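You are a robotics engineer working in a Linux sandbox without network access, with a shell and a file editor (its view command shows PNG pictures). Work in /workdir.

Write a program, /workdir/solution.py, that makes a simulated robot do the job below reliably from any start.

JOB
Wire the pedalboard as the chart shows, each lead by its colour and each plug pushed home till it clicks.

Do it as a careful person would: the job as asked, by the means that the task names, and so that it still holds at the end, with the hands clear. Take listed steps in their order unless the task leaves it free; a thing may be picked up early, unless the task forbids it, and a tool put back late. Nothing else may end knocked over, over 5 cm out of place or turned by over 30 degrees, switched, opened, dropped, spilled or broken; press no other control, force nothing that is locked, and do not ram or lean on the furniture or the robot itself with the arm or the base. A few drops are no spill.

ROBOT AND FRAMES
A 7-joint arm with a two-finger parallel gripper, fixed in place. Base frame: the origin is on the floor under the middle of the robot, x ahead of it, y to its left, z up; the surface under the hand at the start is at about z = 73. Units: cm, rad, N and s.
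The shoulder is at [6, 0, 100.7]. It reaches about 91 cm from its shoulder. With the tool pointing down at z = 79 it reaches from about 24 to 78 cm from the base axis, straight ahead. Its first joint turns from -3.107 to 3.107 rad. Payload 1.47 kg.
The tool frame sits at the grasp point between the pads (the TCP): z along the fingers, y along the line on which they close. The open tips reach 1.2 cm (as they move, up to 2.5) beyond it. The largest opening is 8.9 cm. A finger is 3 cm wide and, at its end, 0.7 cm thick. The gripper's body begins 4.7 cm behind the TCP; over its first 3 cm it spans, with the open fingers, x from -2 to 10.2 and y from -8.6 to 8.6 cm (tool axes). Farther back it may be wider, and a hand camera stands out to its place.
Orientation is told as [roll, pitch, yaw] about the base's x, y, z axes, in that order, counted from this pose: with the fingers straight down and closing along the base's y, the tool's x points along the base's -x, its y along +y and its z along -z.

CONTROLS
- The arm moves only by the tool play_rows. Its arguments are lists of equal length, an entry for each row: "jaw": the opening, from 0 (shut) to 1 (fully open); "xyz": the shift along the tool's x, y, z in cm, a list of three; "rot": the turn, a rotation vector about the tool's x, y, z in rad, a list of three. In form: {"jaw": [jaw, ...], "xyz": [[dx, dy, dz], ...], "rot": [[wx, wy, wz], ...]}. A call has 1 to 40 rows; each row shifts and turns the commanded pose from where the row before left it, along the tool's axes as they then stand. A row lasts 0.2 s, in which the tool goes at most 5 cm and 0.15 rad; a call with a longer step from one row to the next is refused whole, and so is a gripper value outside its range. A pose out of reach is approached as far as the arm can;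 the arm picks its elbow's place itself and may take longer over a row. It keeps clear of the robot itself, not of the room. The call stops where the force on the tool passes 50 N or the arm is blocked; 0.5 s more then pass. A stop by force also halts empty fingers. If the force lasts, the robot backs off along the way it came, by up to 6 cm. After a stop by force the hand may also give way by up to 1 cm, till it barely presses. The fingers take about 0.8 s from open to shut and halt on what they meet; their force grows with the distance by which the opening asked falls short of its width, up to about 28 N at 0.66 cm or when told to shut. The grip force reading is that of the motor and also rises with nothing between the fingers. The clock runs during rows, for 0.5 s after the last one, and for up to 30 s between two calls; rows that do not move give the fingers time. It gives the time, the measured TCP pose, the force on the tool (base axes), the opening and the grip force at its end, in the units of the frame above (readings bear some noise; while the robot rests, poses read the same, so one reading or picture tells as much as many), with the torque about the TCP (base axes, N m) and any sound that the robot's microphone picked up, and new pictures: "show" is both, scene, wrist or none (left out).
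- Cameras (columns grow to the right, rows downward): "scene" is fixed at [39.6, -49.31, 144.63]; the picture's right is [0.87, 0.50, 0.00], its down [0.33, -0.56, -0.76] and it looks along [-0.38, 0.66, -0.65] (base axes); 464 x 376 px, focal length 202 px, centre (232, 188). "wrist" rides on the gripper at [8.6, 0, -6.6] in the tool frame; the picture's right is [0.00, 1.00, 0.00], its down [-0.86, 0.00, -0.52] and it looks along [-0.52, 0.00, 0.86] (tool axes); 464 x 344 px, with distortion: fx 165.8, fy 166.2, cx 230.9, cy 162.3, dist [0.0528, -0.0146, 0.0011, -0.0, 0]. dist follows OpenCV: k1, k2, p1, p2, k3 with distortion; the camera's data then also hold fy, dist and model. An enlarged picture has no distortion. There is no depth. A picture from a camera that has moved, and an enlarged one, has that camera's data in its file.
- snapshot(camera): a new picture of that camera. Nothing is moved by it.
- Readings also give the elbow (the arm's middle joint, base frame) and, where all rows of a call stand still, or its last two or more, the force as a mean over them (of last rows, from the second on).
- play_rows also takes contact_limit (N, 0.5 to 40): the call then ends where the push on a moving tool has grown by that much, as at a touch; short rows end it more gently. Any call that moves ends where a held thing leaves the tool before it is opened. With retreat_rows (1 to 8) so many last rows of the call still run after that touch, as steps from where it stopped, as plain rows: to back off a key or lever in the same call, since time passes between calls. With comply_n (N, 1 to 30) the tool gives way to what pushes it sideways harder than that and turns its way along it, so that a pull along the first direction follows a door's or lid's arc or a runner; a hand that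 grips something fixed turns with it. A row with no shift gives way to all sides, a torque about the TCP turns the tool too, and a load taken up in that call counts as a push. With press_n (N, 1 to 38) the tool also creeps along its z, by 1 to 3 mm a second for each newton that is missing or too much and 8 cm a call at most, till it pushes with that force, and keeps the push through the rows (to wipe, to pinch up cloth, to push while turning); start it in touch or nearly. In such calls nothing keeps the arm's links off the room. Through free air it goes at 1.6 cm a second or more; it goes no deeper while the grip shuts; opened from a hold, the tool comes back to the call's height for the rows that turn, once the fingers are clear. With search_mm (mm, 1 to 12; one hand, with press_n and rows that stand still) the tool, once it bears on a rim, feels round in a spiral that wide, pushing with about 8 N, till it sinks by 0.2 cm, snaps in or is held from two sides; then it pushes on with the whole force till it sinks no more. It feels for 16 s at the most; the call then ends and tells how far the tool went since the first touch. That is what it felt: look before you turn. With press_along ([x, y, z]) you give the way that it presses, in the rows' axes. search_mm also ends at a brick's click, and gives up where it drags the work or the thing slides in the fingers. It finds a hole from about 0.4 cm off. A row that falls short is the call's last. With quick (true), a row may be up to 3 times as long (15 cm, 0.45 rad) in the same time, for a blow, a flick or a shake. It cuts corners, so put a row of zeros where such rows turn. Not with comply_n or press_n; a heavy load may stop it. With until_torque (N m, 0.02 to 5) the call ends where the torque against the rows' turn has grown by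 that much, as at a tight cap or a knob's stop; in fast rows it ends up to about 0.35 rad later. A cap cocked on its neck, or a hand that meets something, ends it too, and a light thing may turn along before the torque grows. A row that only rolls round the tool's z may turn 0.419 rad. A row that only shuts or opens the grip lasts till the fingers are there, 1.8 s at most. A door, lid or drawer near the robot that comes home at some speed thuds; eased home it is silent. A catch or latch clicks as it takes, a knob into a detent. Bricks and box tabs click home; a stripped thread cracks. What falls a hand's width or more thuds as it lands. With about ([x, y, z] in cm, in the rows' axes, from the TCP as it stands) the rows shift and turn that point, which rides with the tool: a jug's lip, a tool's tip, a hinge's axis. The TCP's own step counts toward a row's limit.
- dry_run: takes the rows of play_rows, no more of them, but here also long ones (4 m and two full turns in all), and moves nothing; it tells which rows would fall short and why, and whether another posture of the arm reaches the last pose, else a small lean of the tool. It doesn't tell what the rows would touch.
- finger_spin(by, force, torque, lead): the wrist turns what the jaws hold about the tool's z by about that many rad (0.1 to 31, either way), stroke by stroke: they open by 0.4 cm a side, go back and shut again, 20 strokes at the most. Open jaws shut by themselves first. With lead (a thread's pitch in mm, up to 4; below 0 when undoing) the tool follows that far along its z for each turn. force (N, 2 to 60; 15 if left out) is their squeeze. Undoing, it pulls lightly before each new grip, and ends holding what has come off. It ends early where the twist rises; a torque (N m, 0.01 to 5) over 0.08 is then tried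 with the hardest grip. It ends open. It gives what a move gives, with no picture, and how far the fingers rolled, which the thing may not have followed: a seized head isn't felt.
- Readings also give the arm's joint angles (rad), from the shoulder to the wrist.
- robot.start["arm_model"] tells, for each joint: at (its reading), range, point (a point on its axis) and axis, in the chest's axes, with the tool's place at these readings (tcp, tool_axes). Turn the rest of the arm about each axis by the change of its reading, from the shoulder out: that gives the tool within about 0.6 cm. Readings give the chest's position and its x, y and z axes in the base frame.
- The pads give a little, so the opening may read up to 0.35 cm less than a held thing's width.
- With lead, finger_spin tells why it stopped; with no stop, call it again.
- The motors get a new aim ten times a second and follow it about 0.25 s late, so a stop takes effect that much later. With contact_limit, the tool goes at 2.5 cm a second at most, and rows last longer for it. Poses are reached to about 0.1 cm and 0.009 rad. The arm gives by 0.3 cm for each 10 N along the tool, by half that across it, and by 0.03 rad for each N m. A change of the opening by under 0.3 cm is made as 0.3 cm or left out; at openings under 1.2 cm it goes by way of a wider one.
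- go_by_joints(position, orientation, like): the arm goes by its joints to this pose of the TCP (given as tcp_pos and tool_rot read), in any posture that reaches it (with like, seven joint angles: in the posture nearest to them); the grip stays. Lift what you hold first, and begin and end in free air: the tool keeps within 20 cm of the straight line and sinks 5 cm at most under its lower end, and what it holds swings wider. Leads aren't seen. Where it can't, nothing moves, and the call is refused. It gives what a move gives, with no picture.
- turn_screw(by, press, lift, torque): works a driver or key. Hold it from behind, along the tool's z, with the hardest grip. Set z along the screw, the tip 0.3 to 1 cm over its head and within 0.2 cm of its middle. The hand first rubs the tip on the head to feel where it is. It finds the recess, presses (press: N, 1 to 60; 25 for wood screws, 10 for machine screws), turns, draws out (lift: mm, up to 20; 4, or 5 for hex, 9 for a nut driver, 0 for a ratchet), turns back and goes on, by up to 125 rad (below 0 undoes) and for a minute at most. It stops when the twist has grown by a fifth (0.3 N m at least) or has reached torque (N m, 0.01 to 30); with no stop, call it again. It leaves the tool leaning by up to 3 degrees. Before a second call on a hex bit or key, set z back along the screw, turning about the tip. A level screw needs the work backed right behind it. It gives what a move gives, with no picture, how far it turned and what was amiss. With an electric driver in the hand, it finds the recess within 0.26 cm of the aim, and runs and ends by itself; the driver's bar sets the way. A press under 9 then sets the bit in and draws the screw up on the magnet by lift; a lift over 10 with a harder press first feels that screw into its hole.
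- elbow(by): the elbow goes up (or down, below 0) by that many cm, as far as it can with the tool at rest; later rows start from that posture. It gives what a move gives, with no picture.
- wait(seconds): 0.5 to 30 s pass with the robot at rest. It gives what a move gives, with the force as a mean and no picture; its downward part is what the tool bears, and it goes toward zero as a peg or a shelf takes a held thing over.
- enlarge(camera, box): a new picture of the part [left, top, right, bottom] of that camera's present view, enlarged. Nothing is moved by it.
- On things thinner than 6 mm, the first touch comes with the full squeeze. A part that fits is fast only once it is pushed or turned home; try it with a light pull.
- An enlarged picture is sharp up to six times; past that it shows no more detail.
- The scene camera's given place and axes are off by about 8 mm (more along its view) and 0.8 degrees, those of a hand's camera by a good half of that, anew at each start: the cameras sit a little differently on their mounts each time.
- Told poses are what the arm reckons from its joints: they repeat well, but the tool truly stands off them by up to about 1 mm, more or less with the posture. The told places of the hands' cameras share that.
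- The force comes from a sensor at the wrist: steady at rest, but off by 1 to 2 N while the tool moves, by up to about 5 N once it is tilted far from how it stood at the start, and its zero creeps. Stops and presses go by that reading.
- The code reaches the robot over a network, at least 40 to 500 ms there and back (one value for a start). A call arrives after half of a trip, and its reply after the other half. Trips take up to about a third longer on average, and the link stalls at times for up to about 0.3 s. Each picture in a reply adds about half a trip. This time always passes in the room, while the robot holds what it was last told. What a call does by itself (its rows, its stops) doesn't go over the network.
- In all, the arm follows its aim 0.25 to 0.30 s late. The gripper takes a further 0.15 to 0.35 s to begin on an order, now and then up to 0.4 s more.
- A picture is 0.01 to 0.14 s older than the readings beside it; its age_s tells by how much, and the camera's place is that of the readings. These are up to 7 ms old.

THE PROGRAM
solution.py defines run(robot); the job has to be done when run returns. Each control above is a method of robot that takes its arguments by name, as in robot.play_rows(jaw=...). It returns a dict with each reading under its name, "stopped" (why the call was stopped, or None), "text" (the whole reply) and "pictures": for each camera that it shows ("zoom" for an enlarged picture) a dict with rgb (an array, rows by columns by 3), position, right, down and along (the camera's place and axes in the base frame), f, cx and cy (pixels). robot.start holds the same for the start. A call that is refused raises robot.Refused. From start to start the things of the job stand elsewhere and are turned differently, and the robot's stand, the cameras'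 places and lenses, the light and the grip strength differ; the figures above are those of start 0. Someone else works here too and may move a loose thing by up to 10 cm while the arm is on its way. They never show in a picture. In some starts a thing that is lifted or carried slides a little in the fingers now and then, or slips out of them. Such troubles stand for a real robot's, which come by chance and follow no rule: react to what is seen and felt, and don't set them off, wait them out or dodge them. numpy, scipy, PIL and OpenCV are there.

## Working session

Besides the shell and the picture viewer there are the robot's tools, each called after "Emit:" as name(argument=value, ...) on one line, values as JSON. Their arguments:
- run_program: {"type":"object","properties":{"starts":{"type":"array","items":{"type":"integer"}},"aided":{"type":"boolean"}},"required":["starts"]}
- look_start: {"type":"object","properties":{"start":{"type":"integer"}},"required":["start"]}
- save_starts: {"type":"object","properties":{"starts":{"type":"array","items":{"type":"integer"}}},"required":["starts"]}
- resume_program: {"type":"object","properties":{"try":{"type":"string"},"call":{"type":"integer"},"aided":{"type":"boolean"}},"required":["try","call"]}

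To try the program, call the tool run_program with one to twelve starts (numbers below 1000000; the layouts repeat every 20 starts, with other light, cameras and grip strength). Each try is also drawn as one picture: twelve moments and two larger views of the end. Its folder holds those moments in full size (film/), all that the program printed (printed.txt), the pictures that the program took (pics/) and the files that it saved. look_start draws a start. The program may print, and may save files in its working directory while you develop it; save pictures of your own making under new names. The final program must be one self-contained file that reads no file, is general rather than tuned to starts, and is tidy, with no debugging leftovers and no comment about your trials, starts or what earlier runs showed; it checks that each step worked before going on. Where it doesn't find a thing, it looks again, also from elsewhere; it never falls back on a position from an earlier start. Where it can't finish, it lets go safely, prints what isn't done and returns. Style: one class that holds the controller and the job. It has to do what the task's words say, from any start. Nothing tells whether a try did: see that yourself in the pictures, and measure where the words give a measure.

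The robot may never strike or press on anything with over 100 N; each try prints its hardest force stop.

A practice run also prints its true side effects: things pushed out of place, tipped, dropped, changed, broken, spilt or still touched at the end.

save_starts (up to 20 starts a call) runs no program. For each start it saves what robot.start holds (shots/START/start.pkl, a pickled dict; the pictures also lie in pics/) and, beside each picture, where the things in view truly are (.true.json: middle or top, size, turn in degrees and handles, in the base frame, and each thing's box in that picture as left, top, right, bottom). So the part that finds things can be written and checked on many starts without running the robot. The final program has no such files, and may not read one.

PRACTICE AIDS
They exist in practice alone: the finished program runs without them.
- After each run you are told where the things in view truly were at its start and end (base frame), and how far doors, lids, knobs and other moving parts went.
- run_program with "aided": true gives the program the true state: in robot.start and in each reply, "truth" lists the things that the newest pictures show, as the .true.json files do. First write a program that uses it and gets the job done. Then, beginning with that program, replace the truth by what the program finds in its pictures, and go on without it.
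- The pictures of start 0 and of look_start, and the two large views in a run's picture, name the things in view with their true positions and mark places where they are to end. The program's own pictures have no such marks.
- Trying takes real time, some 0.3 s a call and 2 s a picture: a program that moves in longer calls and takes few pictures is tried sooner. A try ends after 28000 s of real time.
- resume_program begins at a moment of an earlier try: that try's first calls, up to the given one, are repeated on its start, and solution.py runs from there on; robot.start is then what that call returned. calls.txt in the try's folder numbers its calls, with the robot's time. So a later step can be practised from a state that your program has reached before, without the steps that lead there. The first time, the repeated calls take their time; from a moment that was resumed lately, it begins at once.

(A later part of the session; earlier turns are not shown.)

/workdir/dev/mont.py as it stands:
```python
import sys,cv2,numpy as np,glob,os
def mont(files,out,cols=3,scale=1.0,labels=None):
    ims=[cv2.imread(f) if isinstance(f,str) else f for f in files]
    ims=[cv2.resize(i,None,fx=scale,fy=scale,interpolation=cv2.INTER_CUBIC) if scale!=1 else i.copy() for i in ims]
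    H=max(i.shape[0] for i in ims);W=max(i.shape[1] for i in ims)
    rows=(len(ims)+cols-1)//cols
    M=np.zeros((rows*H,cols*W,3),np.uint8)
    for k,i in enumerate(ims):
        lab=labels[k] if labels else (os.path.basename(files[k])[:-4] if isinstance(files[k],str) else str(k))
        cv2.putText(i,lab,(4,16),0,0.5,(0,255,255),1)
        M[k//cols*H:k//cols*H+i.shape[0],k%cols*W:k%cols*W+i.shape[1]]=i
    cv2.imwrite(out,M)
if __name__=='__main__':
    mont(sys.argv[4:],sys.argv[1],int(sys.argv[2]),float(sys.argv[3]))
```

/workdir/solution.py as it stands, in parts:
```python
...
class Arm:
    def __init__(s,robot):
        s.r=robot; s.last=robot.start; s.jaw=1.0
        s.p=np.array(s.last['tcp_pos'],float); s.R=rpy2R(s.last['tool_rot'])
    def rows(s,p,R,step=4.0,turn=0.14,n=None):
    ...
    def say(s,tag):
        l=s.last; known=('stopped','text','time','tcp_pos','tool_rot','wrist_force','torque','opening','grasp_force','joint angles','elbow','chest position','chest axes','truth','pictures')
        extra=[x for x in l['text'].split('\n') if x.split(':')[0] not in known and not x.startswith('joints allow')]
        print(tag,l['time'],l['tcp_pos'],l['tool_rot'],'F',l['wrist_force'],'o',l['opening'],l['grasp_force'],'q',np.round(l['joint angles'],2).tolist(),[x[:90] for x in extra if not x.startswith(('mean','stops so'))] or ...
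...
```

```bash
cd /workdir; cat > dev/job.py <<'EOF'
"""Wire the pedalboard as its chart shows. Units are cm, rad and N."""
from types import SimpleNamespace as Record

import cv2
import numpy as np
from scipy.optimize import least_squares
from scipy.spatial.transform import Rotation

# The board's frame: origin in the middle of the row of sockets, x into the boxes, y to the left, z up.
BOXES = ("orange", "black", "green", "blue")
BOX_Y = (15.9, 5.3, -5.3, -15.9)
SOCKETS = np.array([[0.0, y + dy, 0.0] for y in BOX_Y for dy in (3.0, 0.0, -3.0)])
TAKES_JACK = [box != "black" and i != 1 for box in BOXES for i in range(3)]
MAT_Z, BOX_TOP, KNOB_TOP = -4.8, 2.6, 4.1
USUAL_SOCKET_HEIGHT = 78.8

# Hue, its tolerance and the least saturation.
BOX_HUES = {"orange": (21, 9, 0.62), "green": (135, 30, 0.35), "blue": (218, 16, 0.5)}

FULL_OPENING = 8.88
CAMERA = np.array([8.6, 0.0, -6.6])
POINTING_DOWN = np.diag([-1.0, 1.0, -1.0])
UP = np.array([0.0, 0.0, 1.0])


class Trouble(Exception):
    """A step did not work."""


def turn(yaw=0.0, pitch=0.0, roll=0.0):
    return Rotation.from_euler("xyz", [roll, pitch, yaw]).as_matrix()


def wrap(angle):
    return (angle + np.pi) % (2 * np.pi) - np.pi


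def ramp(value, middle, width):
    """A soft step from 0 to 1."""
    return np.clip((value - middle) / width + 0.5, 0.0, 1.0).astype(np.float32)


def hue_map(rgb, hue, tolerance, saturation):
    """How well each pixel has a colour, from 0 to 1."""
    hsv = cv2.cvtColor(np.asarray(rgb, np.float32) / 255, cv2.COLOR_RGB2HSV)
    off = np.abs((hsv[..., 0] - hue + 180) % 360 - 180)
    return ramp(-off, -tolerance, 6) * ramp(hsv[..., 1], saturation, 0.15) * ramp(hsv[..., 2], 0.08, 0.08)


def plane(origin, across, down, columns, rows):
    """The points of a grid in space, as rows by columns by 3."""
    return origin + columns[None, :, None] * np.asarray(across) + rows[:, None, None] * np.asarray(down)


def peak(score):
    """The highest value of a map and its (column, row), to a fraction of a cell."""
    row, column = np.unravel_index(np.argmax(score), score.shape)
    place = np.array([column, row], float)
    for axis, line, at in ((0, score[row], column), (1, score[:, column], row)):
        if 0 < at < len(line) - 1:
            a, b, c = line[at - 1:at + 2]
            place[axis] += 0.5 * (a - c) / min(a - 2 * b + c, -1e-9)
    return float(score[row, column]), place


class PedalboardJob:
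    """The controller and the job."""

    def __init__(self, robot):
        self.robot = robot
        self.mount = np.zeros(6)
        self.origin, self.yaw = np.zeros(3), 0.0
        self.jaw = 1.0
        self.read(robot.start)
        self.aim, self.aim_axes = self.tcp, self.axes

    # ------------------------------------------------------------------ frames

    def place(self, point):
        """From the board's frame to the base frame."""
        return self.origin + np.asarray(point, float) @ turn(self.yaw).T

    def local(self, point):
        """From the base frame to the board's frame."""
        return (np.asarray(point, float) - self.origin) @ turn(self.yaw)

    def facing(self, heading=0.0, pitch=0.0, roll=0.0):
        """The tool's axes, with the camera behind the fingers and the heading counted from the board's x."""
        return turn(self.yaw + heading, pitch, roll) @ POINTING_DOWN

    # ------------------------------------------------------------------ moving

    def read(self, reply):
        self.reply = reply
        self.tcp = np.array(reply["tcp_pos"], float)
        self.axes = turn(*reply["tool_rot"][::-1]) @ POINTING_DOWN
        self.force = np.array(reply["wrist_force"], float)
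        self.opening = reply["opening"]
        return reply

    def follow(self, poses, step=3.0, swing=0.13, rest=0, **options):
        """Go through poses in straight lines; tells why the arm stopped early, or None."""
        rows, at, axes = [], self.aim, self.aim_axes
        for position, goal in poses:
            spin = Rotation.from_matrix(axes.T @ goal).as_rotvec()
            count = int(max(1, np.ceil(np.linalg.norm(position - at) / step), np.ceil(np.linalg.norm(spin) / swing)))
            shift = (position - at) / count
            for _ in range(count):
                rows.append(((axes.T @ shift).tolist(), (spin / count).tolist()))
                axes = axes @ Rotation.from_rotvec(spin / count).as_matrix()
            at, axes = position, goal
        rows += [([0.0] * 3, [0.0] * 3)] * rest
        for first in range(0, len(rows), 40):
            xyz, rot = map(list, zip(*rows[first:first + 40]))
            self.read(self.robot.play_rows(jaw=[self.jaw] * len(xyz), xyz=xyz, rot=rot, **options))
            if self.reply["stopped"]:
                self.aim, self.aim_axes = self.tcp, self.axes
                return self.reply["stopped"]
        self.aim, self.aim_axes = at, axes
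        return None

    def go(self, position, axes=None, **options):
        return self.follow([(np.asarray(position, float), self.aim_axes if axes is None else axes)], **options)

    def wrist_angle(self, position, heading, side):
        """The last joint's angle with the elbow upright. The board is faced near either end of its range."""
        return side * np.pi + wrap(np.arctan2(position[1], position[0] - 6.0) - self.yaw) - heading

    def travel(self, position, heading, side, pitch=0.0, roll=0.0):
        """With an empty hand, go high over the work to a pose, with the wrist wound to the given side."""
        safe = self.origin[2] + 14.0
        if self.tcp[2] < safe - 0.5:
            self.go([*self.aim[:2], safe])
        above = np.array([*position[:2], max(position[2], safe)])
        wrist = self.wrist_angle(above, heading, side)
        easy = np.clip(wrist, -2.7, 2.7)
        axes = self.facing(heading, pitch, roll)
        if abs(self.reply["joint angles"][6] - easy) > 1.5:
            yaw = wrap(self.yaw + heading + wrist - easy)
            like = [np.arctan2(above[1], above[0] - 6.0), -0.1, 0.0, 2.1, 0.0, 1.1, easy]
            self.read(self.robot.go_by_joints(position=above.tolist(), orientation=[0.0, 0.0, float(yaw)],
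                                              like=[float(angle) for angle in like]))
            self.aim, self.aim_axes = above, turn(yaw) @ POINTING_DOWN
        stopped = self.follow([(above, axes), (np.asarray(position, float), axes)], step=4.0)
        if stopped or np.linalg.norm(self.tcp - position) > 1.0:
            raise Trouble(f"the arm did not get to its place ({stopped})")

    def put_camera(self, point, heading=0.0, pitch=0.0, roll=0.0, side=None):
        """Bring the hand's camera to a point of the board's frame."""
        position = self.place(point) - self.facing(heading, pitch, roll) @ CAMERA
        if side is None:
            side = np.sign(heading) if abs(heading) > 0.5 else np.sign(self.reply["joint angles"][6]) or 1
        self.travel(position, heading, side, pitch, roll)

    # ------------------------------------------------------------------ seeing

    def view(self, picture, on_hand=True):
        u, _, vt = np.linalg.svd(np.array([picture["right"], picture["down"], picture["along"]]).T)
        return Record(rgb=picture["rgb"], position=np.array(picture["position"], float), axes=u @ vt,
                      focal=np.array([picture["f"], picture.get("fy", picture["f"])]),
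                      centre=np.array([picture["cx"], picture["cy"]]), dist=picture.get("dist"),
                      tcp=self.tcp, tool=self.axes if on_hand else None)

    def camera(self, view, mount=None):
        """The place and axes of a view's camera, set right for how it sits on the hand."""
        if view.tool is None:
            return view.position, view.axes
        mount = self.mount if mount is None else mount
        return view.position + view.tool @ mount[:3], view.axes @ Rotation.from_rotvec(mount[3:]).as_matrix()

    def project(self, view, points, mount=None):
        position, axes = self.camera(view, mount)
        seen = (points - position) @ axes
        xy = seen[..., :2] / np.maximum(seen[..., 2:], 1e-3)
        if view.dist is not None:
            k1, k2, p1, p2, k3 = view.dist
            x, y = np.clip(xy[..., :1], -2, 2), np.clip(xy[..., 1:], -2, 2)
            r2 = np.minimum(x * x + y * y, 3.5)
            skew = np.concatenate([2 * p1 * x * y + p2 * (r2 + 2 * x * x), p1 * (r2 + 2 * y * y) + 2 * p2 * x * y], -1)
            xy = xy * (1 + r2 * (k1 + r2 * (k2 + r2 * k3))) + skew
        return xy * view.focal + view.centre

    def sample(self, view, points, image=None):
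        """What a view shows at a grid of points; zero outside the picture."""
        pixels = np.clip(self.project(view, points), -99, 9999).astype(np.float32)
        image = view.rgb if image is None else image
        return cv2.remap(image.astype(np.float32), pixels[..., 0], pixels[..., 1], cv2.INTER_LINEAR)

    def shows(self, view, points, margin=0):
        pixels = self.project(view, points)
        return np.all((pixels >= margin) & (pixels <= np.array(view.rgb.shape[1::-1]) - 1 - margin), axis=-1)

    def snapshot(self, camera="wrist"):
        return self.view(self.robot.snapshot(camera=camera)["pictures"][camera], camera == "wrist")

    def enlarge(self, points, margin=8):
        """An enlarged picture from the hand's camera of the part that holds these points."""
        start = self.robot.start
        lens = self.view(start["pictures"]["wrist"])
        carried = self.axes @ (turn(*start["tool_rot"][::-1]) @ POINTING_DOWN).T
        lens.position, lens.axes = self.tcp + carried @ (lens.position - start["tcp_pos"]), carried @ lens.axes
        pixels, size = self.project(lens, np.asarray(points)), np.array(lens.rgb.shape[1::-1])
        low, high = np.clip(pixels.min(0) - margin, 0, size), np.clip(pixels.max(0) + margin, 0, size)
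        half = np.maximum((high - low) / 2, size / 11)
        middle = np.clip((low + high) / 2, half, size - half)
        box = [int(round(edge)) for edge in (*(middle - half), *(middle + half))]
        return self.view(self.robot.enlarge(camera="wrist", box=box)["pictures"]["zoom"])

    # ------------------------------------------------------------------ the board

    def guess_boards(self, views):
        """Likely (x, y, yaw) of the board, from the tops of its coloured boxes; the best come first."""
        span = np.arange(-110.0, 111.0)
        floor = plane(UP * (USUAL_SOCKET_HEIGHT + BOX_TOP), [1, 0, 0], [0, 1, 0], span, span)
        found = {name: sum(self.sample(view, floor, hue_map(view.rgb, *hue)) for view in views) / len(views)
                 for name, hue in BOX_HUES.items()}
        near = plane(np.zeros(3), [1, 0, 0], [0, 1, 0], span[82:-82], span[82:-82])
        yaws, scores = np.radians(np.arange(0, 360, 4)), []
        for yaw in yaws:
            x, y, _ = np.moveaxis(near @ turn(yaw), -1, 0)
            roots = []
            for name, seen in found.items():
                beyond = np.maximum(np.abs(x - 6.0) - 6.0, np.abs(y - BOX_Y[BOXES.index(name)]) - 4.7)
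                top, rim = beyond < 0, (beyond >= 0) & (beyond < 3)
                fit = cv2.filter2D(seen, -1, (top / top.sum() - 0.7 * rim / rim.sum()).astype(np.float32))
                roots.append(np.sqrt(np.maximum(fit, 0)))
            faces_robot = (floor @ turn(yaw))[..., 0] > np.maximum(0.5 * np.hypot(*floor.T[:2]).T, 30)
            scores.append(np.mean(roots, 0) ** 2 * faces_robot)
        scores, guesses = np.array(scores), []
        while len(guesses) < 3 and scores.max() > 0.15:
            k, row, column = np.unravel_index(scores.argmax(), scores.shape)
            guesses.append((span[column], span[row], wrap(yaws[k])))
            scores[:, np.hypot(*(floor - floor[row, column]).T[:2]).T < 12] = 0
        return guesses

    def ring_maps(self, view, radii, half_width=22.0, half_height=1.7, middle=0.0, cell=0.04):
        """How much each point of the boxes' front looks like a socket's ring, for each of some radii."""
        columns, rows = np.arange(-half_width, half_width, cell) + middle, np.arange(-half_height, half_height, cell)
        grid = self.place(plane(np.zeros(3), [0, 1, 0], UP, columns, rows))
        grey = self.sample(view, grid, view.rgb.min(2))
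        reach = int(0.56 / cell)
        distance = np.hypot(*np.mgrid[-reach:reach + 1, -reach:reach + 1]) * cell
        inside = self.shows(view, grid).astype(np.uint8)
        whole = cv2.erode(inside, np.ones((2 * reach + 1,) * 2, np.uint8), borderValue=0)
        grey += np.indices(grey.shape).sum(0) % 2 * 4
        maps = [np.pad(cv2.matchTemplate(grey, np.exp(-((distance - radius) / 0.055) ** 2).astype(np.float32),
                                         cv2.TM_CCOEFF_NORMED), reach) * whole for radius in radii]
        return Record(maps=maps, corner=np.array([columns[0], rows[0]]), cell=cell)

    def find_rings(self, view, slack):
        """The sockets that a view shows, each with its pixel. All may be off together by the slack."""
        rings = self.ring_maps(view, (0.36, 0.41), half_height=slack + 0.9, half_width=20.0 + slack)
        reach, windows = int(slack / rings.cell) + 5, []
        for socket, jack in zip(SOCKETS, TAKES_JACK):
            column, row = np.round((socket[1:] - rings.corner) / rings.cell).astype(int)
            window = rings.maps[jack][row - reach:row + reach + 1, column - reach:column + reach + 1]
            windows.append((window, rings.corner + rings.cell * np.array([column - reach, row - reach])))
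        together = sum(cv2.dilate(np.maximum(window - 0.35, 0), np.ones((7, 7), np.uint8)) for window, _ in windows)
        common = np.round(peak(cv2.GaussianBlur(together, (0, 0), 2.0))[1]).astype(int)
        low, found = np.maximum(common - 7, 0), {}
        for index, (window, corner) in enumerate(windows):
            score, at = peak(window[low[1]:common[1] + 8, low[0]:common[0] + 8])
            if score > 0.6:
                found[index] = self.project(view, self.place([0.0, *(corner + rings.cell * (low + at))]))
        return found

    def fit_board(self, sightings, with_mount):
        """Fit the board's pose, and the camera's seat on the hand if asked, to the rings seen in some views."""
        sightings = [(view, list(found), np.array(list(found.values()))) for view, found in sightings if found]
        height = self.origin[2]

        def misfit(x):
            mount, errors = (x[4:10] if with_mount else self.mount), x[10:].reshape(-1, 3)
            parts = [x[4:7] / 0.6, x[7:10] / 0.012, errors.ravel() / 0.05, [(x[2] - height) / (3.0 if with_mount else 0.05)]]
            for (view, indices, pixels), error in zip(sightings, errors):
                points = x[:3] + error + SOCKETS[indices] @ turn(x[3]).T
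                parts.append((self.project(view, points, mount) - pixels).ravel() / 0.6)
            return np.concatenate(parts)

        first = np.r_[self.origin, self.yaw, self.mount, np.zeros(3 * len(sightings))]
        fit = least_squares(misfit, first, loss="soft_l1", f_scale=2.0, x_scale="jac")
        self.origin, self.yaw = fit.x[:3], fit.x[3]
        if with_mount:
            self.mount = fit.x[4:10]
        return np.sqrt(np.mean(fit.fun ** 2))

    def lock_on_board(self):
        """From a rough pose of the board to a close one, by its row of rings; gives the views' sightings."""
        self.put_camera([-17.0, 0.0, 13.0], pitch=-0.25)
        views = [self.enlarge(self.place([[0, 0, -4], [0, sign * 22, -4], [0, sign * 22, 4]])) for sign in (1, -1)]
        shifts = np.arange(-3.5, 3.5, 0.12)
        grid = plane(np.zeros(3), [1, 0, 0], [0, 1, 0], shifts, shifts)
        yaws = np.arange(-0.14, 0.14, 0.006)
        points = np.array([grid[:, :, None] + SOCKETS @ turn(yaw).T for yaw in yaws])
        seen = np.zeros(points.shape[:-1])
        for view in views:
            rings = self.ring_maps(view, (0.31, 0.36, 0.41, 0.47), half_width=27.0, half_height=5.0, cell=0.05)
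            score = cv2.dilate(np.max(rings.maps, 0), np.ones((5, 5), np.uint8))
            eye = self.local(self.camera(view)[0])
            on_front = eye[1:] + (points - eye)[..., 1:] * (eye[0] / (eye[0] - points[..., :1]))
            cells = np.clip(np.round((on_front - rings.corner) / rings.cell).astype(int), 0, np.array(score.shape[::-1]) - 1)
            seen = np.maximum(seen, score[cells[..., 1], cells[..., 0]])
        k, row, column = np.unravel_index(seen.sum(-1).argmax(), seen.shape[:-1])
        self.origin, self.yaw = self.place(grid[row, column]), self.yaw + yaws[k]
        return [(view, self.find_rings(view, 0.4)) for view in views]

    def calibrate(self, sightings):
        """Look at the sockets with the hand turned several ways, to learn how the camera sits on it."""
        side = np.sign(self.reply["joint angles"][6]) or 1
        for point, heading, pitch, roll in (([-13.0, 0.0, 15.0], 0.0, 0.3, 0.0),
                                            ([-15.0, -4 * side, 14.0], 0.3 * side, -0.2, 0.4),
                                            ([-15.0, -4 * side, 14.0], 0.3 * side, -0.2, -0.4),
                                            ([-12.0, -12 * side, 14.0], 1.3 * side, 0.0, 0.0),
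                                            ([-12.0, 12 * side, 14.0], -1.3 * side, 0.0, 0.0),
                                            ([-18.0, 0.0, 9.0], -0.3 * side, -0.6, 0.0)):
            self.put_camera(point, heading, pitch, roll, side=np.sign(heading) or side)
            view = self.enlarge(self.place([[0, y, z] for y in (-9, 9) for z in (-1, 1)]))
            sightings.append((view, self.find_rings(view, 1.1)))
            error = self.fit_board(sightings, with_mount=True)
        if error > 2.0 or sum(len(found) >= 2 for _, found in sightings) < 6:
            raise Trouble("the views of the sockets do not agree")

    def find_board(self):
        views = [self.view(picture, name == "wrist") for name, picture in self.robot.start["pictures"].items()]
        for x, y, yaw in self.guess_boards(views):
            self.origin, self.yaw = np.array([x, y, USUAL_SOCKET_HEIGHT]), yaw
            sightings = self.lock_on_board()
            if len({index for _, found in sightings for index in found}) >= 10:
                self.fit_board(sightings, with_mount=False)
                return self.calibrate(sightings)
        raise Trouble("the pedalboard was not found")
EOF
cat > dev/hooks.py <<'EOF'

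# ---- development wrapper (not part of the final program)
import pickle, time, sys, traceback, functools
class Spy:
    """Records every call and reply."""
    def __init__(s, robot):
        s._r=robot; s.start=robot.start; s.Refused=robot.Refused; s.log=[]; s.job=None; s.n=0; s.truth={}
    def __getattr__(s, name):
        f=getattr(s._r,name)
        def call(**k):
            s.n+=1
            fr=sys._getframe(1); stack=[]
            while fr and len(stack)<8:
                stack.append(fr.f_code.co_name); fr=fr.f_back
            r=f(**k); j=s.job
            s.log.append(dict(n=s.n,name=name,args=k,reply=r,stack=stack,origin=j.origin.copy(),yaw=j.yaw,mount=j.mount.copy(),tcp=j.tcp,axes=j.axes,note=dict(getattr(j,'_note',{}))))
            if r.get('stopped') and 'as much as was asked' not in r['stopped'] or r.get('heard'): print(f'   [{s.n}] t={r.get("time")} {stack[1:4]} heard={r.get("heard")} stopped={(r.get("stopped") or "")[:110]}')
            return r
        return call
    def save(s):
        pickle.dump(dict(start=s.start,log=s.log),open('log.pkl','wb'))
EOF
cat > dev/exp1.py <<'EOF'
class Dev(PedalboardJob):
    def fit_board(s,sg,with_mount):
        e=super().fit_board(sg,with_mount); print('fit',[len(f) for _,f in sg],round(e,2),s.origin.round(2),round(s.yaw,4),s.mount.round(3)); return e
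def run(robot):
    spy=Spy(robot); j=Dev(spy); spy.job=j
    try:
        j.find_board()
        j._note={'tag':'chart'}
        j.put_camera([-5,0,33],pitch=-0.55)
        j.enlarge(j.place([[12,y,-5] for y in (-22,22)]+[[33,y,22] for y in (-22,22)]))
        j._note={'tag':'over'}
        j.put_camera([-17,0,25])
        for s in (1,-1): j.enlarge(j.place([[x,s*y,MAT_Z] for x in (-22,1) for y in (-3,38)]),0)
        j._note={'tag':'fingers'}
        j.put_camera([-16,0,9])
        j.snapshot()
        j.enlarge([j.tcp+j.axes@[1.5,y,1.2] for y in (-6,6)])
    finally:
        spy.save()
EOF
cat dev/job.py dev/hooks.py dev/exp1.py > solution.py
```

```text
(no output)
```

Emit:
run_program(starts=[8,7], aided=true)

```text
start 8: the program ran to its end; ended at 40 s after 31 calls; force stops 0; side effects: none; picture: runs/006_start8/film.png
truly, at the start (base frame, cm): red patch lead middle [47.6, 39.5, 74.3]; red jack plug middle [45.7, 28.0, 74.7], turned 73.0 degrees; red jack plug middle [49.5, 28.0, 74.7], turned 89.0 degrees; blue patch lead middle [47.6, -19.0, 74.3]; blue jack plug middle [45.7, -9.0, 74.7], turned 82.0 degrees; blue jack plug middle [49.5, -9.0, 74.7], turned 124.0 degrees; yellow power lead middle [39.6, 41.8, 74.2]; yellow power plug middle [37.7, 32.6, 74.5], turned 95.0 degrees; yellow power plug middle [41.5, 32.6, 74.5], turned 96.0 degrees; white power lead middle [39.6, 8.0, 74.2]; white power plug middle [37.7, 17.4, 74.5], turned 84.0 degrees; white power plug middle [41.5, 17.4, 74.5], turned 89.0 degrees; purple power lead middle [39.6, -20.5, 74.2]; purple power plug middle [37.7, -9.6, 74.5], turned 90.0 degrees; purple power plug middle [41.5, -9.6, 74.5], turned 90.0 degrees; pedalboard middle [61.6,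 10.0, 78.4], turned -90.0 degrees
truly, at the end (base frame, cm): red patch lead middle [47.6, 39.5, 74.3]; red jack plug middle [45.7, 28.0, 74.7], turned 73.0 degrees; red jack plug middle [49.5, 28.0, 74.7], turned 89.0 degrees; blue patch lead middle [47.6, -19.0, 74.3]; blue jack plug middle [45.7, -9.0, 74.7], turned 82.0 degrees; blue jack plug middle [49.5, -9.0, 74.7], turned 124.0 degrees; white power lead middle [39.6, 8.0, 74.2]; white power plug middle [37.7, 17.4, 74.5], turned 84.0 degrees; white power plug middle [41.5, 17.4, 74.5], turned 89.0 degrees; purple power lead middle [39.6, -20.5, 74.2]; purple power plug middle [37.7, -9.6, 74.5], turned 90.0 degrees; purple power plug middle [41.5, -9.6, 74.5], turned 90.0 degrees; pedalboard middle [61.6, 10.0, 78.4], turned -90.0 degrees; grey job board middle [61.6, 10.0, 73.5], turned -90.0 degrees; wiring chart middle [78.1, 10.0, 87.3], turned -90.0 degrees
fit [6, 6] 0.74 [54.85  9.42 78.6 ] -0.0079 [0. 0. 0. 0. 0. 0.]
fit [6, 6, 4] 0.16 [54.92  9.6  78.88] -0.0014 [-0.133  0.006 -0.311 -0.001  0.007 -0.003]
fit [6, 6, 4, 5] 0.17 [54.88  9.99 78.8 ] -0.0009 [-0.14   0.389 -0.285  0.003  0.007 -0.004]
fit [6, 6, 4, 5, 6] 0.17 [54.87  9.98 78.83] -0.0011 [-0.107  0.385 -0.304  0.001  0.007 -0.004]
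fit [6, 6, 4, 5, 6, 5] 0.17 [54.86  9.99 78.83] -0.0011 [-0.088  0.395 -0.3    0.001  0.008 -0.004]
fit [6, 6, 4, 5, 6, 5, 5] 0.19 [54.88 10.   78.83] -0.001 [-0.118  0.392 -0.309  0.002  0.008 -0.004]
fit [6, 6, 4, 5, 6, 5, 5, 6] 0.18 [54.88 10.   78.83] -0.0003 [-0.118  0.384 -0.312  0.002  0.009 -0.005]

start 7: the program crashed; ended at 12 s after 7 calls; force stops 0; side effects: none; picture: runs/006_start7/film.png
truly, at the start (base frame, cm): red patch lead middle [16.4, 72.2, 74.3]; red jack plug middle [23.1, 62.7, 74.7], turned 118.0 degrees; red jack plug middle [25.8, 65.4, 74.7], turned 134.0 degrees; blue patch lead middle [57.7, 30.9, 74.3]; blue jack plug middle [49.3, 36.6, 74.7], turned 127.0 degrees; blue jack plug middle [52.0, 39.2, 74.7], turned 169.0 degrees; yellow power lead middle [9.0, 68.1, 74.2]; yellow power plug middle [14.2, 60.3, 74.5], turned 140.0 degrees; yellow power plug middle [16.9, 63.0, 74.5], turned 141.0 degrees; white power lead middle [33.0, 44.3, 74.2]; purple power lead middle [53.2, 24.1, 74.2]; purple power plug middle [44.1, 30.5, 74.5], turned 135.0 degrees; purple power plug middle [46.8, 33.1, 74.5], turned 135.0 degrees
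truly, at the end (base frame, cm): red patch lead middle [16.4, 72.2, 74.3]; red jack plug middle [23.1, 62.7, 74.7], turned 118.0 degrees; red jack plug middle [25.8, 65.4, 74.7], turned 134.0 degrees; blue patch lead middle [57.7, 30.9, 74.3]; blue jack plug middle [49.3, 36.6, 74.7], turned 127.0 degrees; blue jack plug middle [52.0, 39.2, 74.7], turned 169.0 degrees; yellow power lead middle [9.0, 68.1, 74.2]; yellow power plug middle [14.2, 60.3, 74.5], turned 140.0 degrees; yellow power plug middle [16.9, 63.0, 74.5], turned 141.0 degrees; white power lead middle [33.0, 44.3, 74.2]; white power plug middle [25.0, 49.6, 74.5], turned 129.0 degrees; white power plug middle [27.7, 52.2, 74.5], turned 134.0 degrees; purple power lead middle [53.2, 24.1, 74.2]; purple power plug middle [44.1, 30.5, 74.5], turned 135.0 degrees; purple power plug middle [46.8, 33.1, 74.5], turned 135.0 degrees; pedalboard middle [47.1, 61.2, 78.4], turned -45.0 degrees
Traceback (most recent call last):
  File "solution.py", line 359, in run
    j.find_board()
    ~~~~~~~~~~~~^^
  File "solution.py", line 331, in find_board
    raise Trouble("the pedalboard was not found")
<run_path>.Trouble: the pedalboard was not found
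```

```bash
cd /workdir; cat > dev/lg.py <<'EOF'
import pickle,sys,numpy as np,cv2,importlib
sys.path.insert(0,'/workdir/dev')
from mont import mont
import job as J
class Fake:
    def __init__(s,start): s.start=start
def load(run):
    D=pickle.load(open(f'/workdir/runs/{run}/log.pkl','rb')); j=J.PedalboardJob(Fake(D['start'])); return j,D['log']
def pics(L): return [e for e in L if e['reply'].get('pictures')]
def setup(j,e,final=None):
    s=final or e
    j.origin,j.yaw,j.mount=s['origin'],s['yaw'],s['mount']; j.tcp,j.axes=e['tcp'],e['axes']
    (name,p),=list(e['reply']['pictures'].items())[:1]
    return j.view(p,name!='scene')
def bgr(x): return np.clip(x,0,255).astype(np.uint8)[...,::-1] if x.ndim==3 else cv2.cvtColor(np.clip(x*255,0,255).astype(np.uint8),cv2.COLOR_GRAY2BGR)
def show(run,lo=0,hi=99999,cols=5,scale=0.8,out='/workdir/dev/a.png',want=None):
    j,L=load(run); P=[e for e in pics(L) if lo<=e['n']<=hi and (want is None or set(want)&set(e['stack']))]
    mont([bgr(list(e['reply']['pictures'].values())[0]['rgb']) for e in P],out,cols,scale,[f"{e['n']} {[s for s in e['stack'] if s not in ('enlarge','snapshot','<listcomp>')][0]}" for e in P])
if __name__=='__main__':
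    a=sys.argv; show(a[1],int(a[2]) if len(a)>2 else 0,int(a[3]) if len(a)>3 else 99999,int(a[4]) if len(a)>4 else 5,float(a[5]) if len(a)>5 else 0.8,want=a[6].split(',') if len(a)>6 else None)
EOF
python3 - <<'EOF'
import sys; sys.path.insert(0,'/workdir/dev')
from lg import *
I=[]
for r in ['006_start7','006_start8']:
    j,L=load(r)
    for e in pics(L): I.append(bgr(list(e['reply']['pictures'].values())[0]['rgb'])); print(e['n'],e['origin'],e['yaw'],e['args'])
mont(I,'/workdir/dev/a.png',6,0.65)
EOF
```

```text
2 [42.  56.  78.8] 0.7679448708775052 {'camera': 'wrist', 'box': [223, 152, 445, 221]}
3 [42.  56.  78.8] 0.7679448708775052 {'camera': 'wrist', 'box': [17, 152, 239, 222]}
6 [42.  44.  78.8] 1.466076571675237 {'camera': 'wrist', 'box': [223, 153, 445, 222]}
7 [42.  44.  78.8] 1.466076571675237 {'camera': 'wrist', 'box': [17, 153, 239, 222]}
2 [55.   9.  78.8] 0.0 {'camera': 'wrist', 'box': [223, 154, 445, 224]}
3 [55.   9.  78.8] 0.0 {'camera': 'wrist', 'box': [16, 154, 239, 224]}
6 [54.84817134  9.42361544 78.59914212] -0.00789026696887247 {'camera': 'wrist', 'box': [131, 219, 330, 282]}
9 [54.92092207  9.5970471  78.87659367] -0.0013754976729200832 {'camera': 'wrist', 'box': [93, 139, 258, 232]}
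12 [54.88456055  9.98629222 78.79550463] -0.0009227778689118178 {'camera': 'wrist', 'box': [212, 156, 405, 219]}
15 [54.86874839  9.97616112 78.8318695 ] -0.0011439089738451834 {'camera': 'wrist', 'box': [258, 127, 356, 265]}
19 [54.86148307  9.99282502 78.82979119] -0.0010966303744673 {'camera': 'wrist', 'box': [89, 125, 194, 266]}
22 [54.87672385  9.99963049 78.82988748] -0.0009601206875478825 {'camera': 'wrist', 'box': [75, 118, 259, 181]}
25 [54.87579283 10.00332388 78.83098553] -0.0003133962754805294 {'camera': 'wrist', 'box': [103, 16, 350, 203]}
27 [54.87579283 10.00332388 78.83098553] -0.0003133962754805294 {'camera': 'wrist', 'box': [205, 16, 464, 163]}
28 [54.87579283 10.00332388 78.83098553] -0.0003133962754805294 {'camera': 'wrist', 'box': [0, 17, 249, 162]}
30 [54.87579283 10.00332388 78.83098553] -0.0003133962754805294 {'camera': 'wrist'}
31 [54.87579283 10.00332388 78.83098553] -0.0003133962754805294 {'camera': 'wrist', 'box': [119, 161, 326, 223]}
```

View /workdir/dev/a.png

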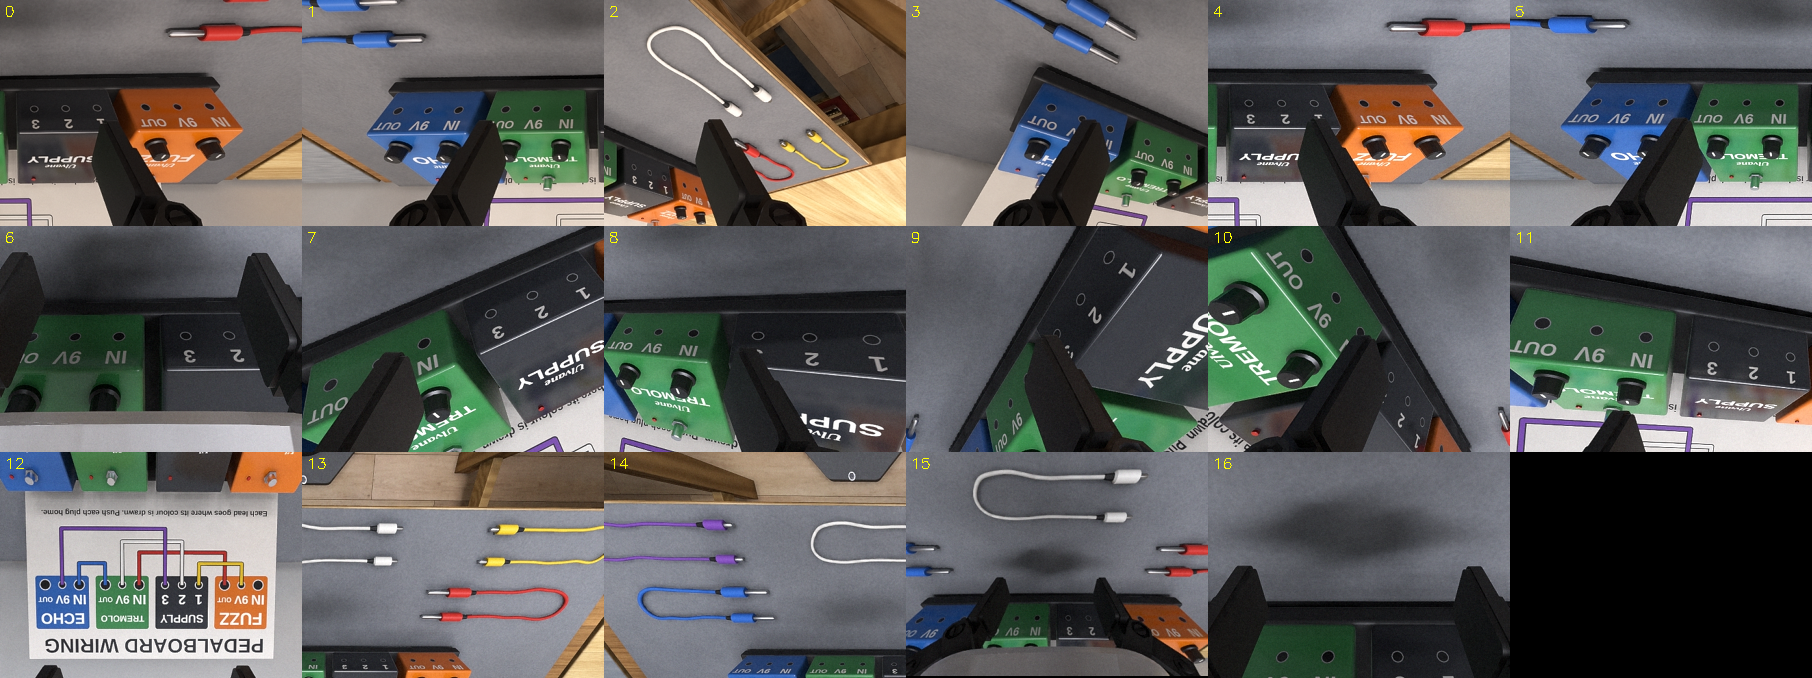

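```bash
cd /workdir; python3 - <<'EOF'
import sys; sys.path.insert(0,'/workdir/dev')
from lg import *
j,L=load('006_start7'); P=pics(L)[:2]
V=[setup(j,e) for e in P]
it=iter(V); j.put_camera=lambda *a,**k:None; j.enlarge=lambda *a,**k:next(it)
sg=j.lock_on_board(); print(j.origin,j.yaw,[list(f) for _,f in sg])
I=[]
for v in V:
    r=j.ring_maps(v,(0.36,0.41))
    g=j.place(J.plane(np.zeros(3),[0,1,0],J.UP,np.arange(-22,22,0.04),np.arange(-1.7,1.7,0.04)))
    I+=[bgr(j.sample(v,g)),bgr(j.sample(v,g,v.rgb.min(2))/128),bgr(np.max(r.maps,0))]
    for s,jk in zip(J.SOCKETS,J.TAKES_JACK):
        c,rw=np.round((s[1:]-r.corner)/r.cell).astype(int); print(round(float(r.maps[jk][rw-12:rw+12,c-12:c+12].max()),2),end=' ')
    print()
cv2.imwrite('/workdir/dev/a.png',cv2.resize(np.vstack(I),None,fx=1.5,fy=1.5))
EOF
```

```text
[44.65175626 57.19841093 78.8       ] 0.7839448708775053 [[1], []]
0.35 0.8 0.11 0.15 0.18 0.2 0.0 0.0 0.0 0.0 0.0 0.0 
0.0 0.0 0.0 0.0 0.0 0.0 0.29 0.38 0.33 0.32 0.39 0.55 
```

View /workdir/dev/a.png

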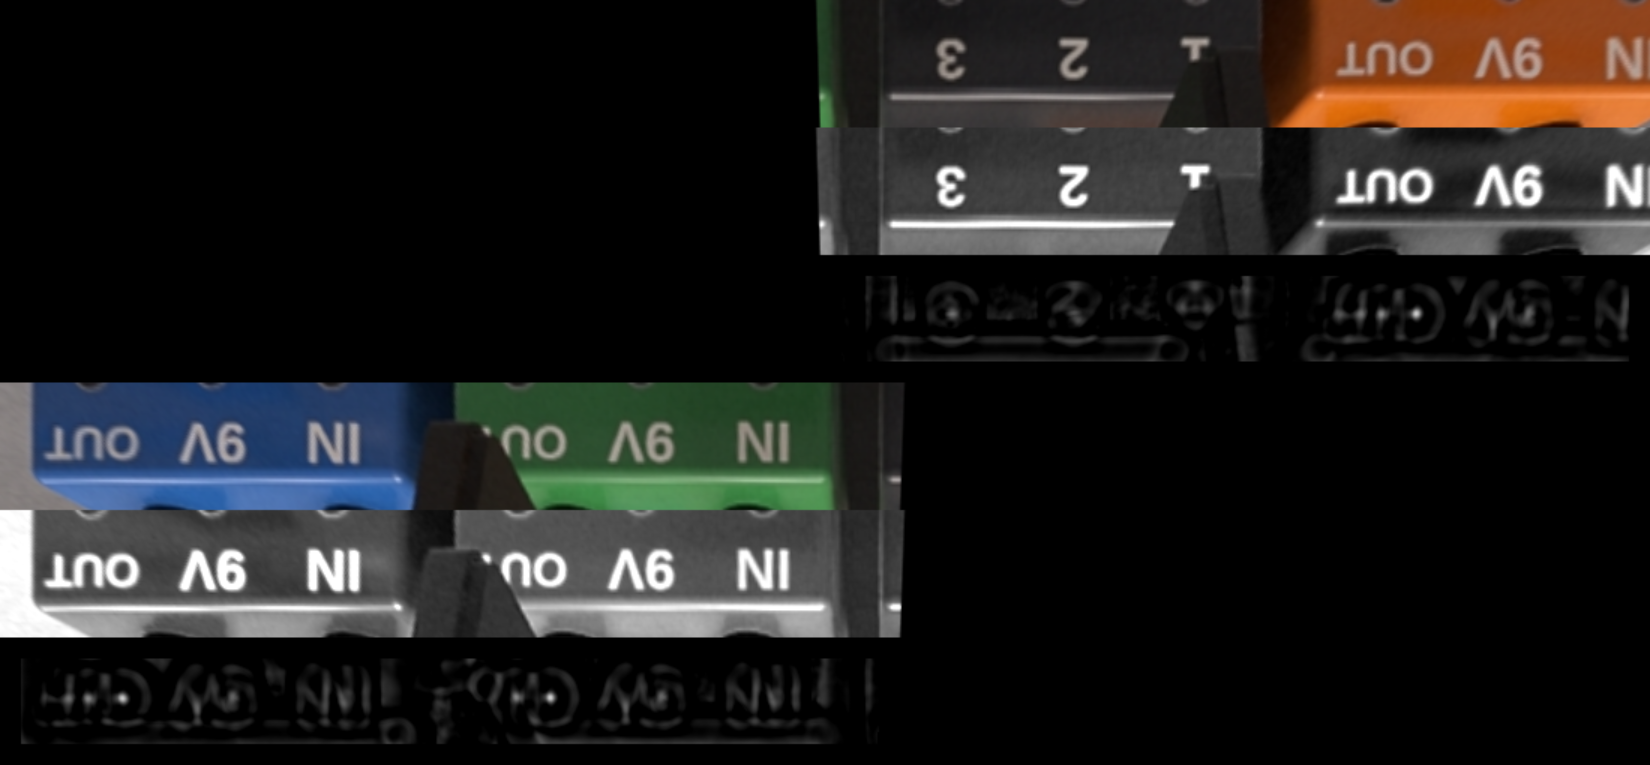

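```bash
cd /workdir; python3 - <<'EOF'
s=open('dev/job.py').read()
s=s.replace("""            score = cv2.dilate(np.max(rings.maps, 0), np.ones((5, 5), np.uint8))
""","""            score = cv2.dilate(ramp(np.max(rings.maps, 0), 0.6, 0.2), np.ones((17, 17), np.uint8))
            score = cv2.GaussianBlur(score, (0, 0), 5.0)
""")
s=s.replace("shifts = np.arange(-3.5, 3.5, 0.12)","shifts = np.arange(-4.0, 4.0, 0.2)").replace("np.arange(-0.14, 0.14, 0.006)","np.arange(-0.14, 0.14, 0.01)")
s=s.replace("self.find_rings(view, 0.4)","self.find_rings(view, 0.6)")
s=s.replace("low, found = np.maximum(common - 7, 0), {}","low, found = np.maximum(common - 10, 0), {}").replace("common[1] + 8, low[0]:common[0] + 8","common[1] + 11, low[0]:common[0] + 11")
s=s.replace("""                self.fit_board(sightings, with_mount=False)
                return self.calibrate""","""                self.fit_board(sightings, with_mount=True)
                return self.calibrate""")
s=s.replace("""        self.put_camera([-17.0, 0.0, 13.0], pitch=-0.25)""","""        self.put_camera([-18.0, 0.0, 13.0], pitch=-0.35)""")
open('dev/job.py','w').write(s)
EOF
python3 - <<'EOF'
import sys; sys.path.insert(0,'/workdir/dev')
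from lg import *
j,L=load('006_start7'); P=pics(L)[:2]
V=[setup(j,e) for e in P]
it=iter(V); j.put_camera=lambda *a,**k:None; j.enlarge=lambda *a,**k:next(it)
sg=j.lock_on_board(); print(j.origin,j.yaw,[list(f) for _,f in sg])
EOF
sed -i "s/print('fit',/len(sg)==8 and print('fit',/" dev/exp1.py; cat dev/job.py dev/hooks.py dev/exp1.py > solution.py
```

```text
[42.42666759 56.13399539 78.8       ] 0.7879448708775053 [[0, 1, 2, 3, 4, 5], [7, 8, 9, 10, 11]]
```

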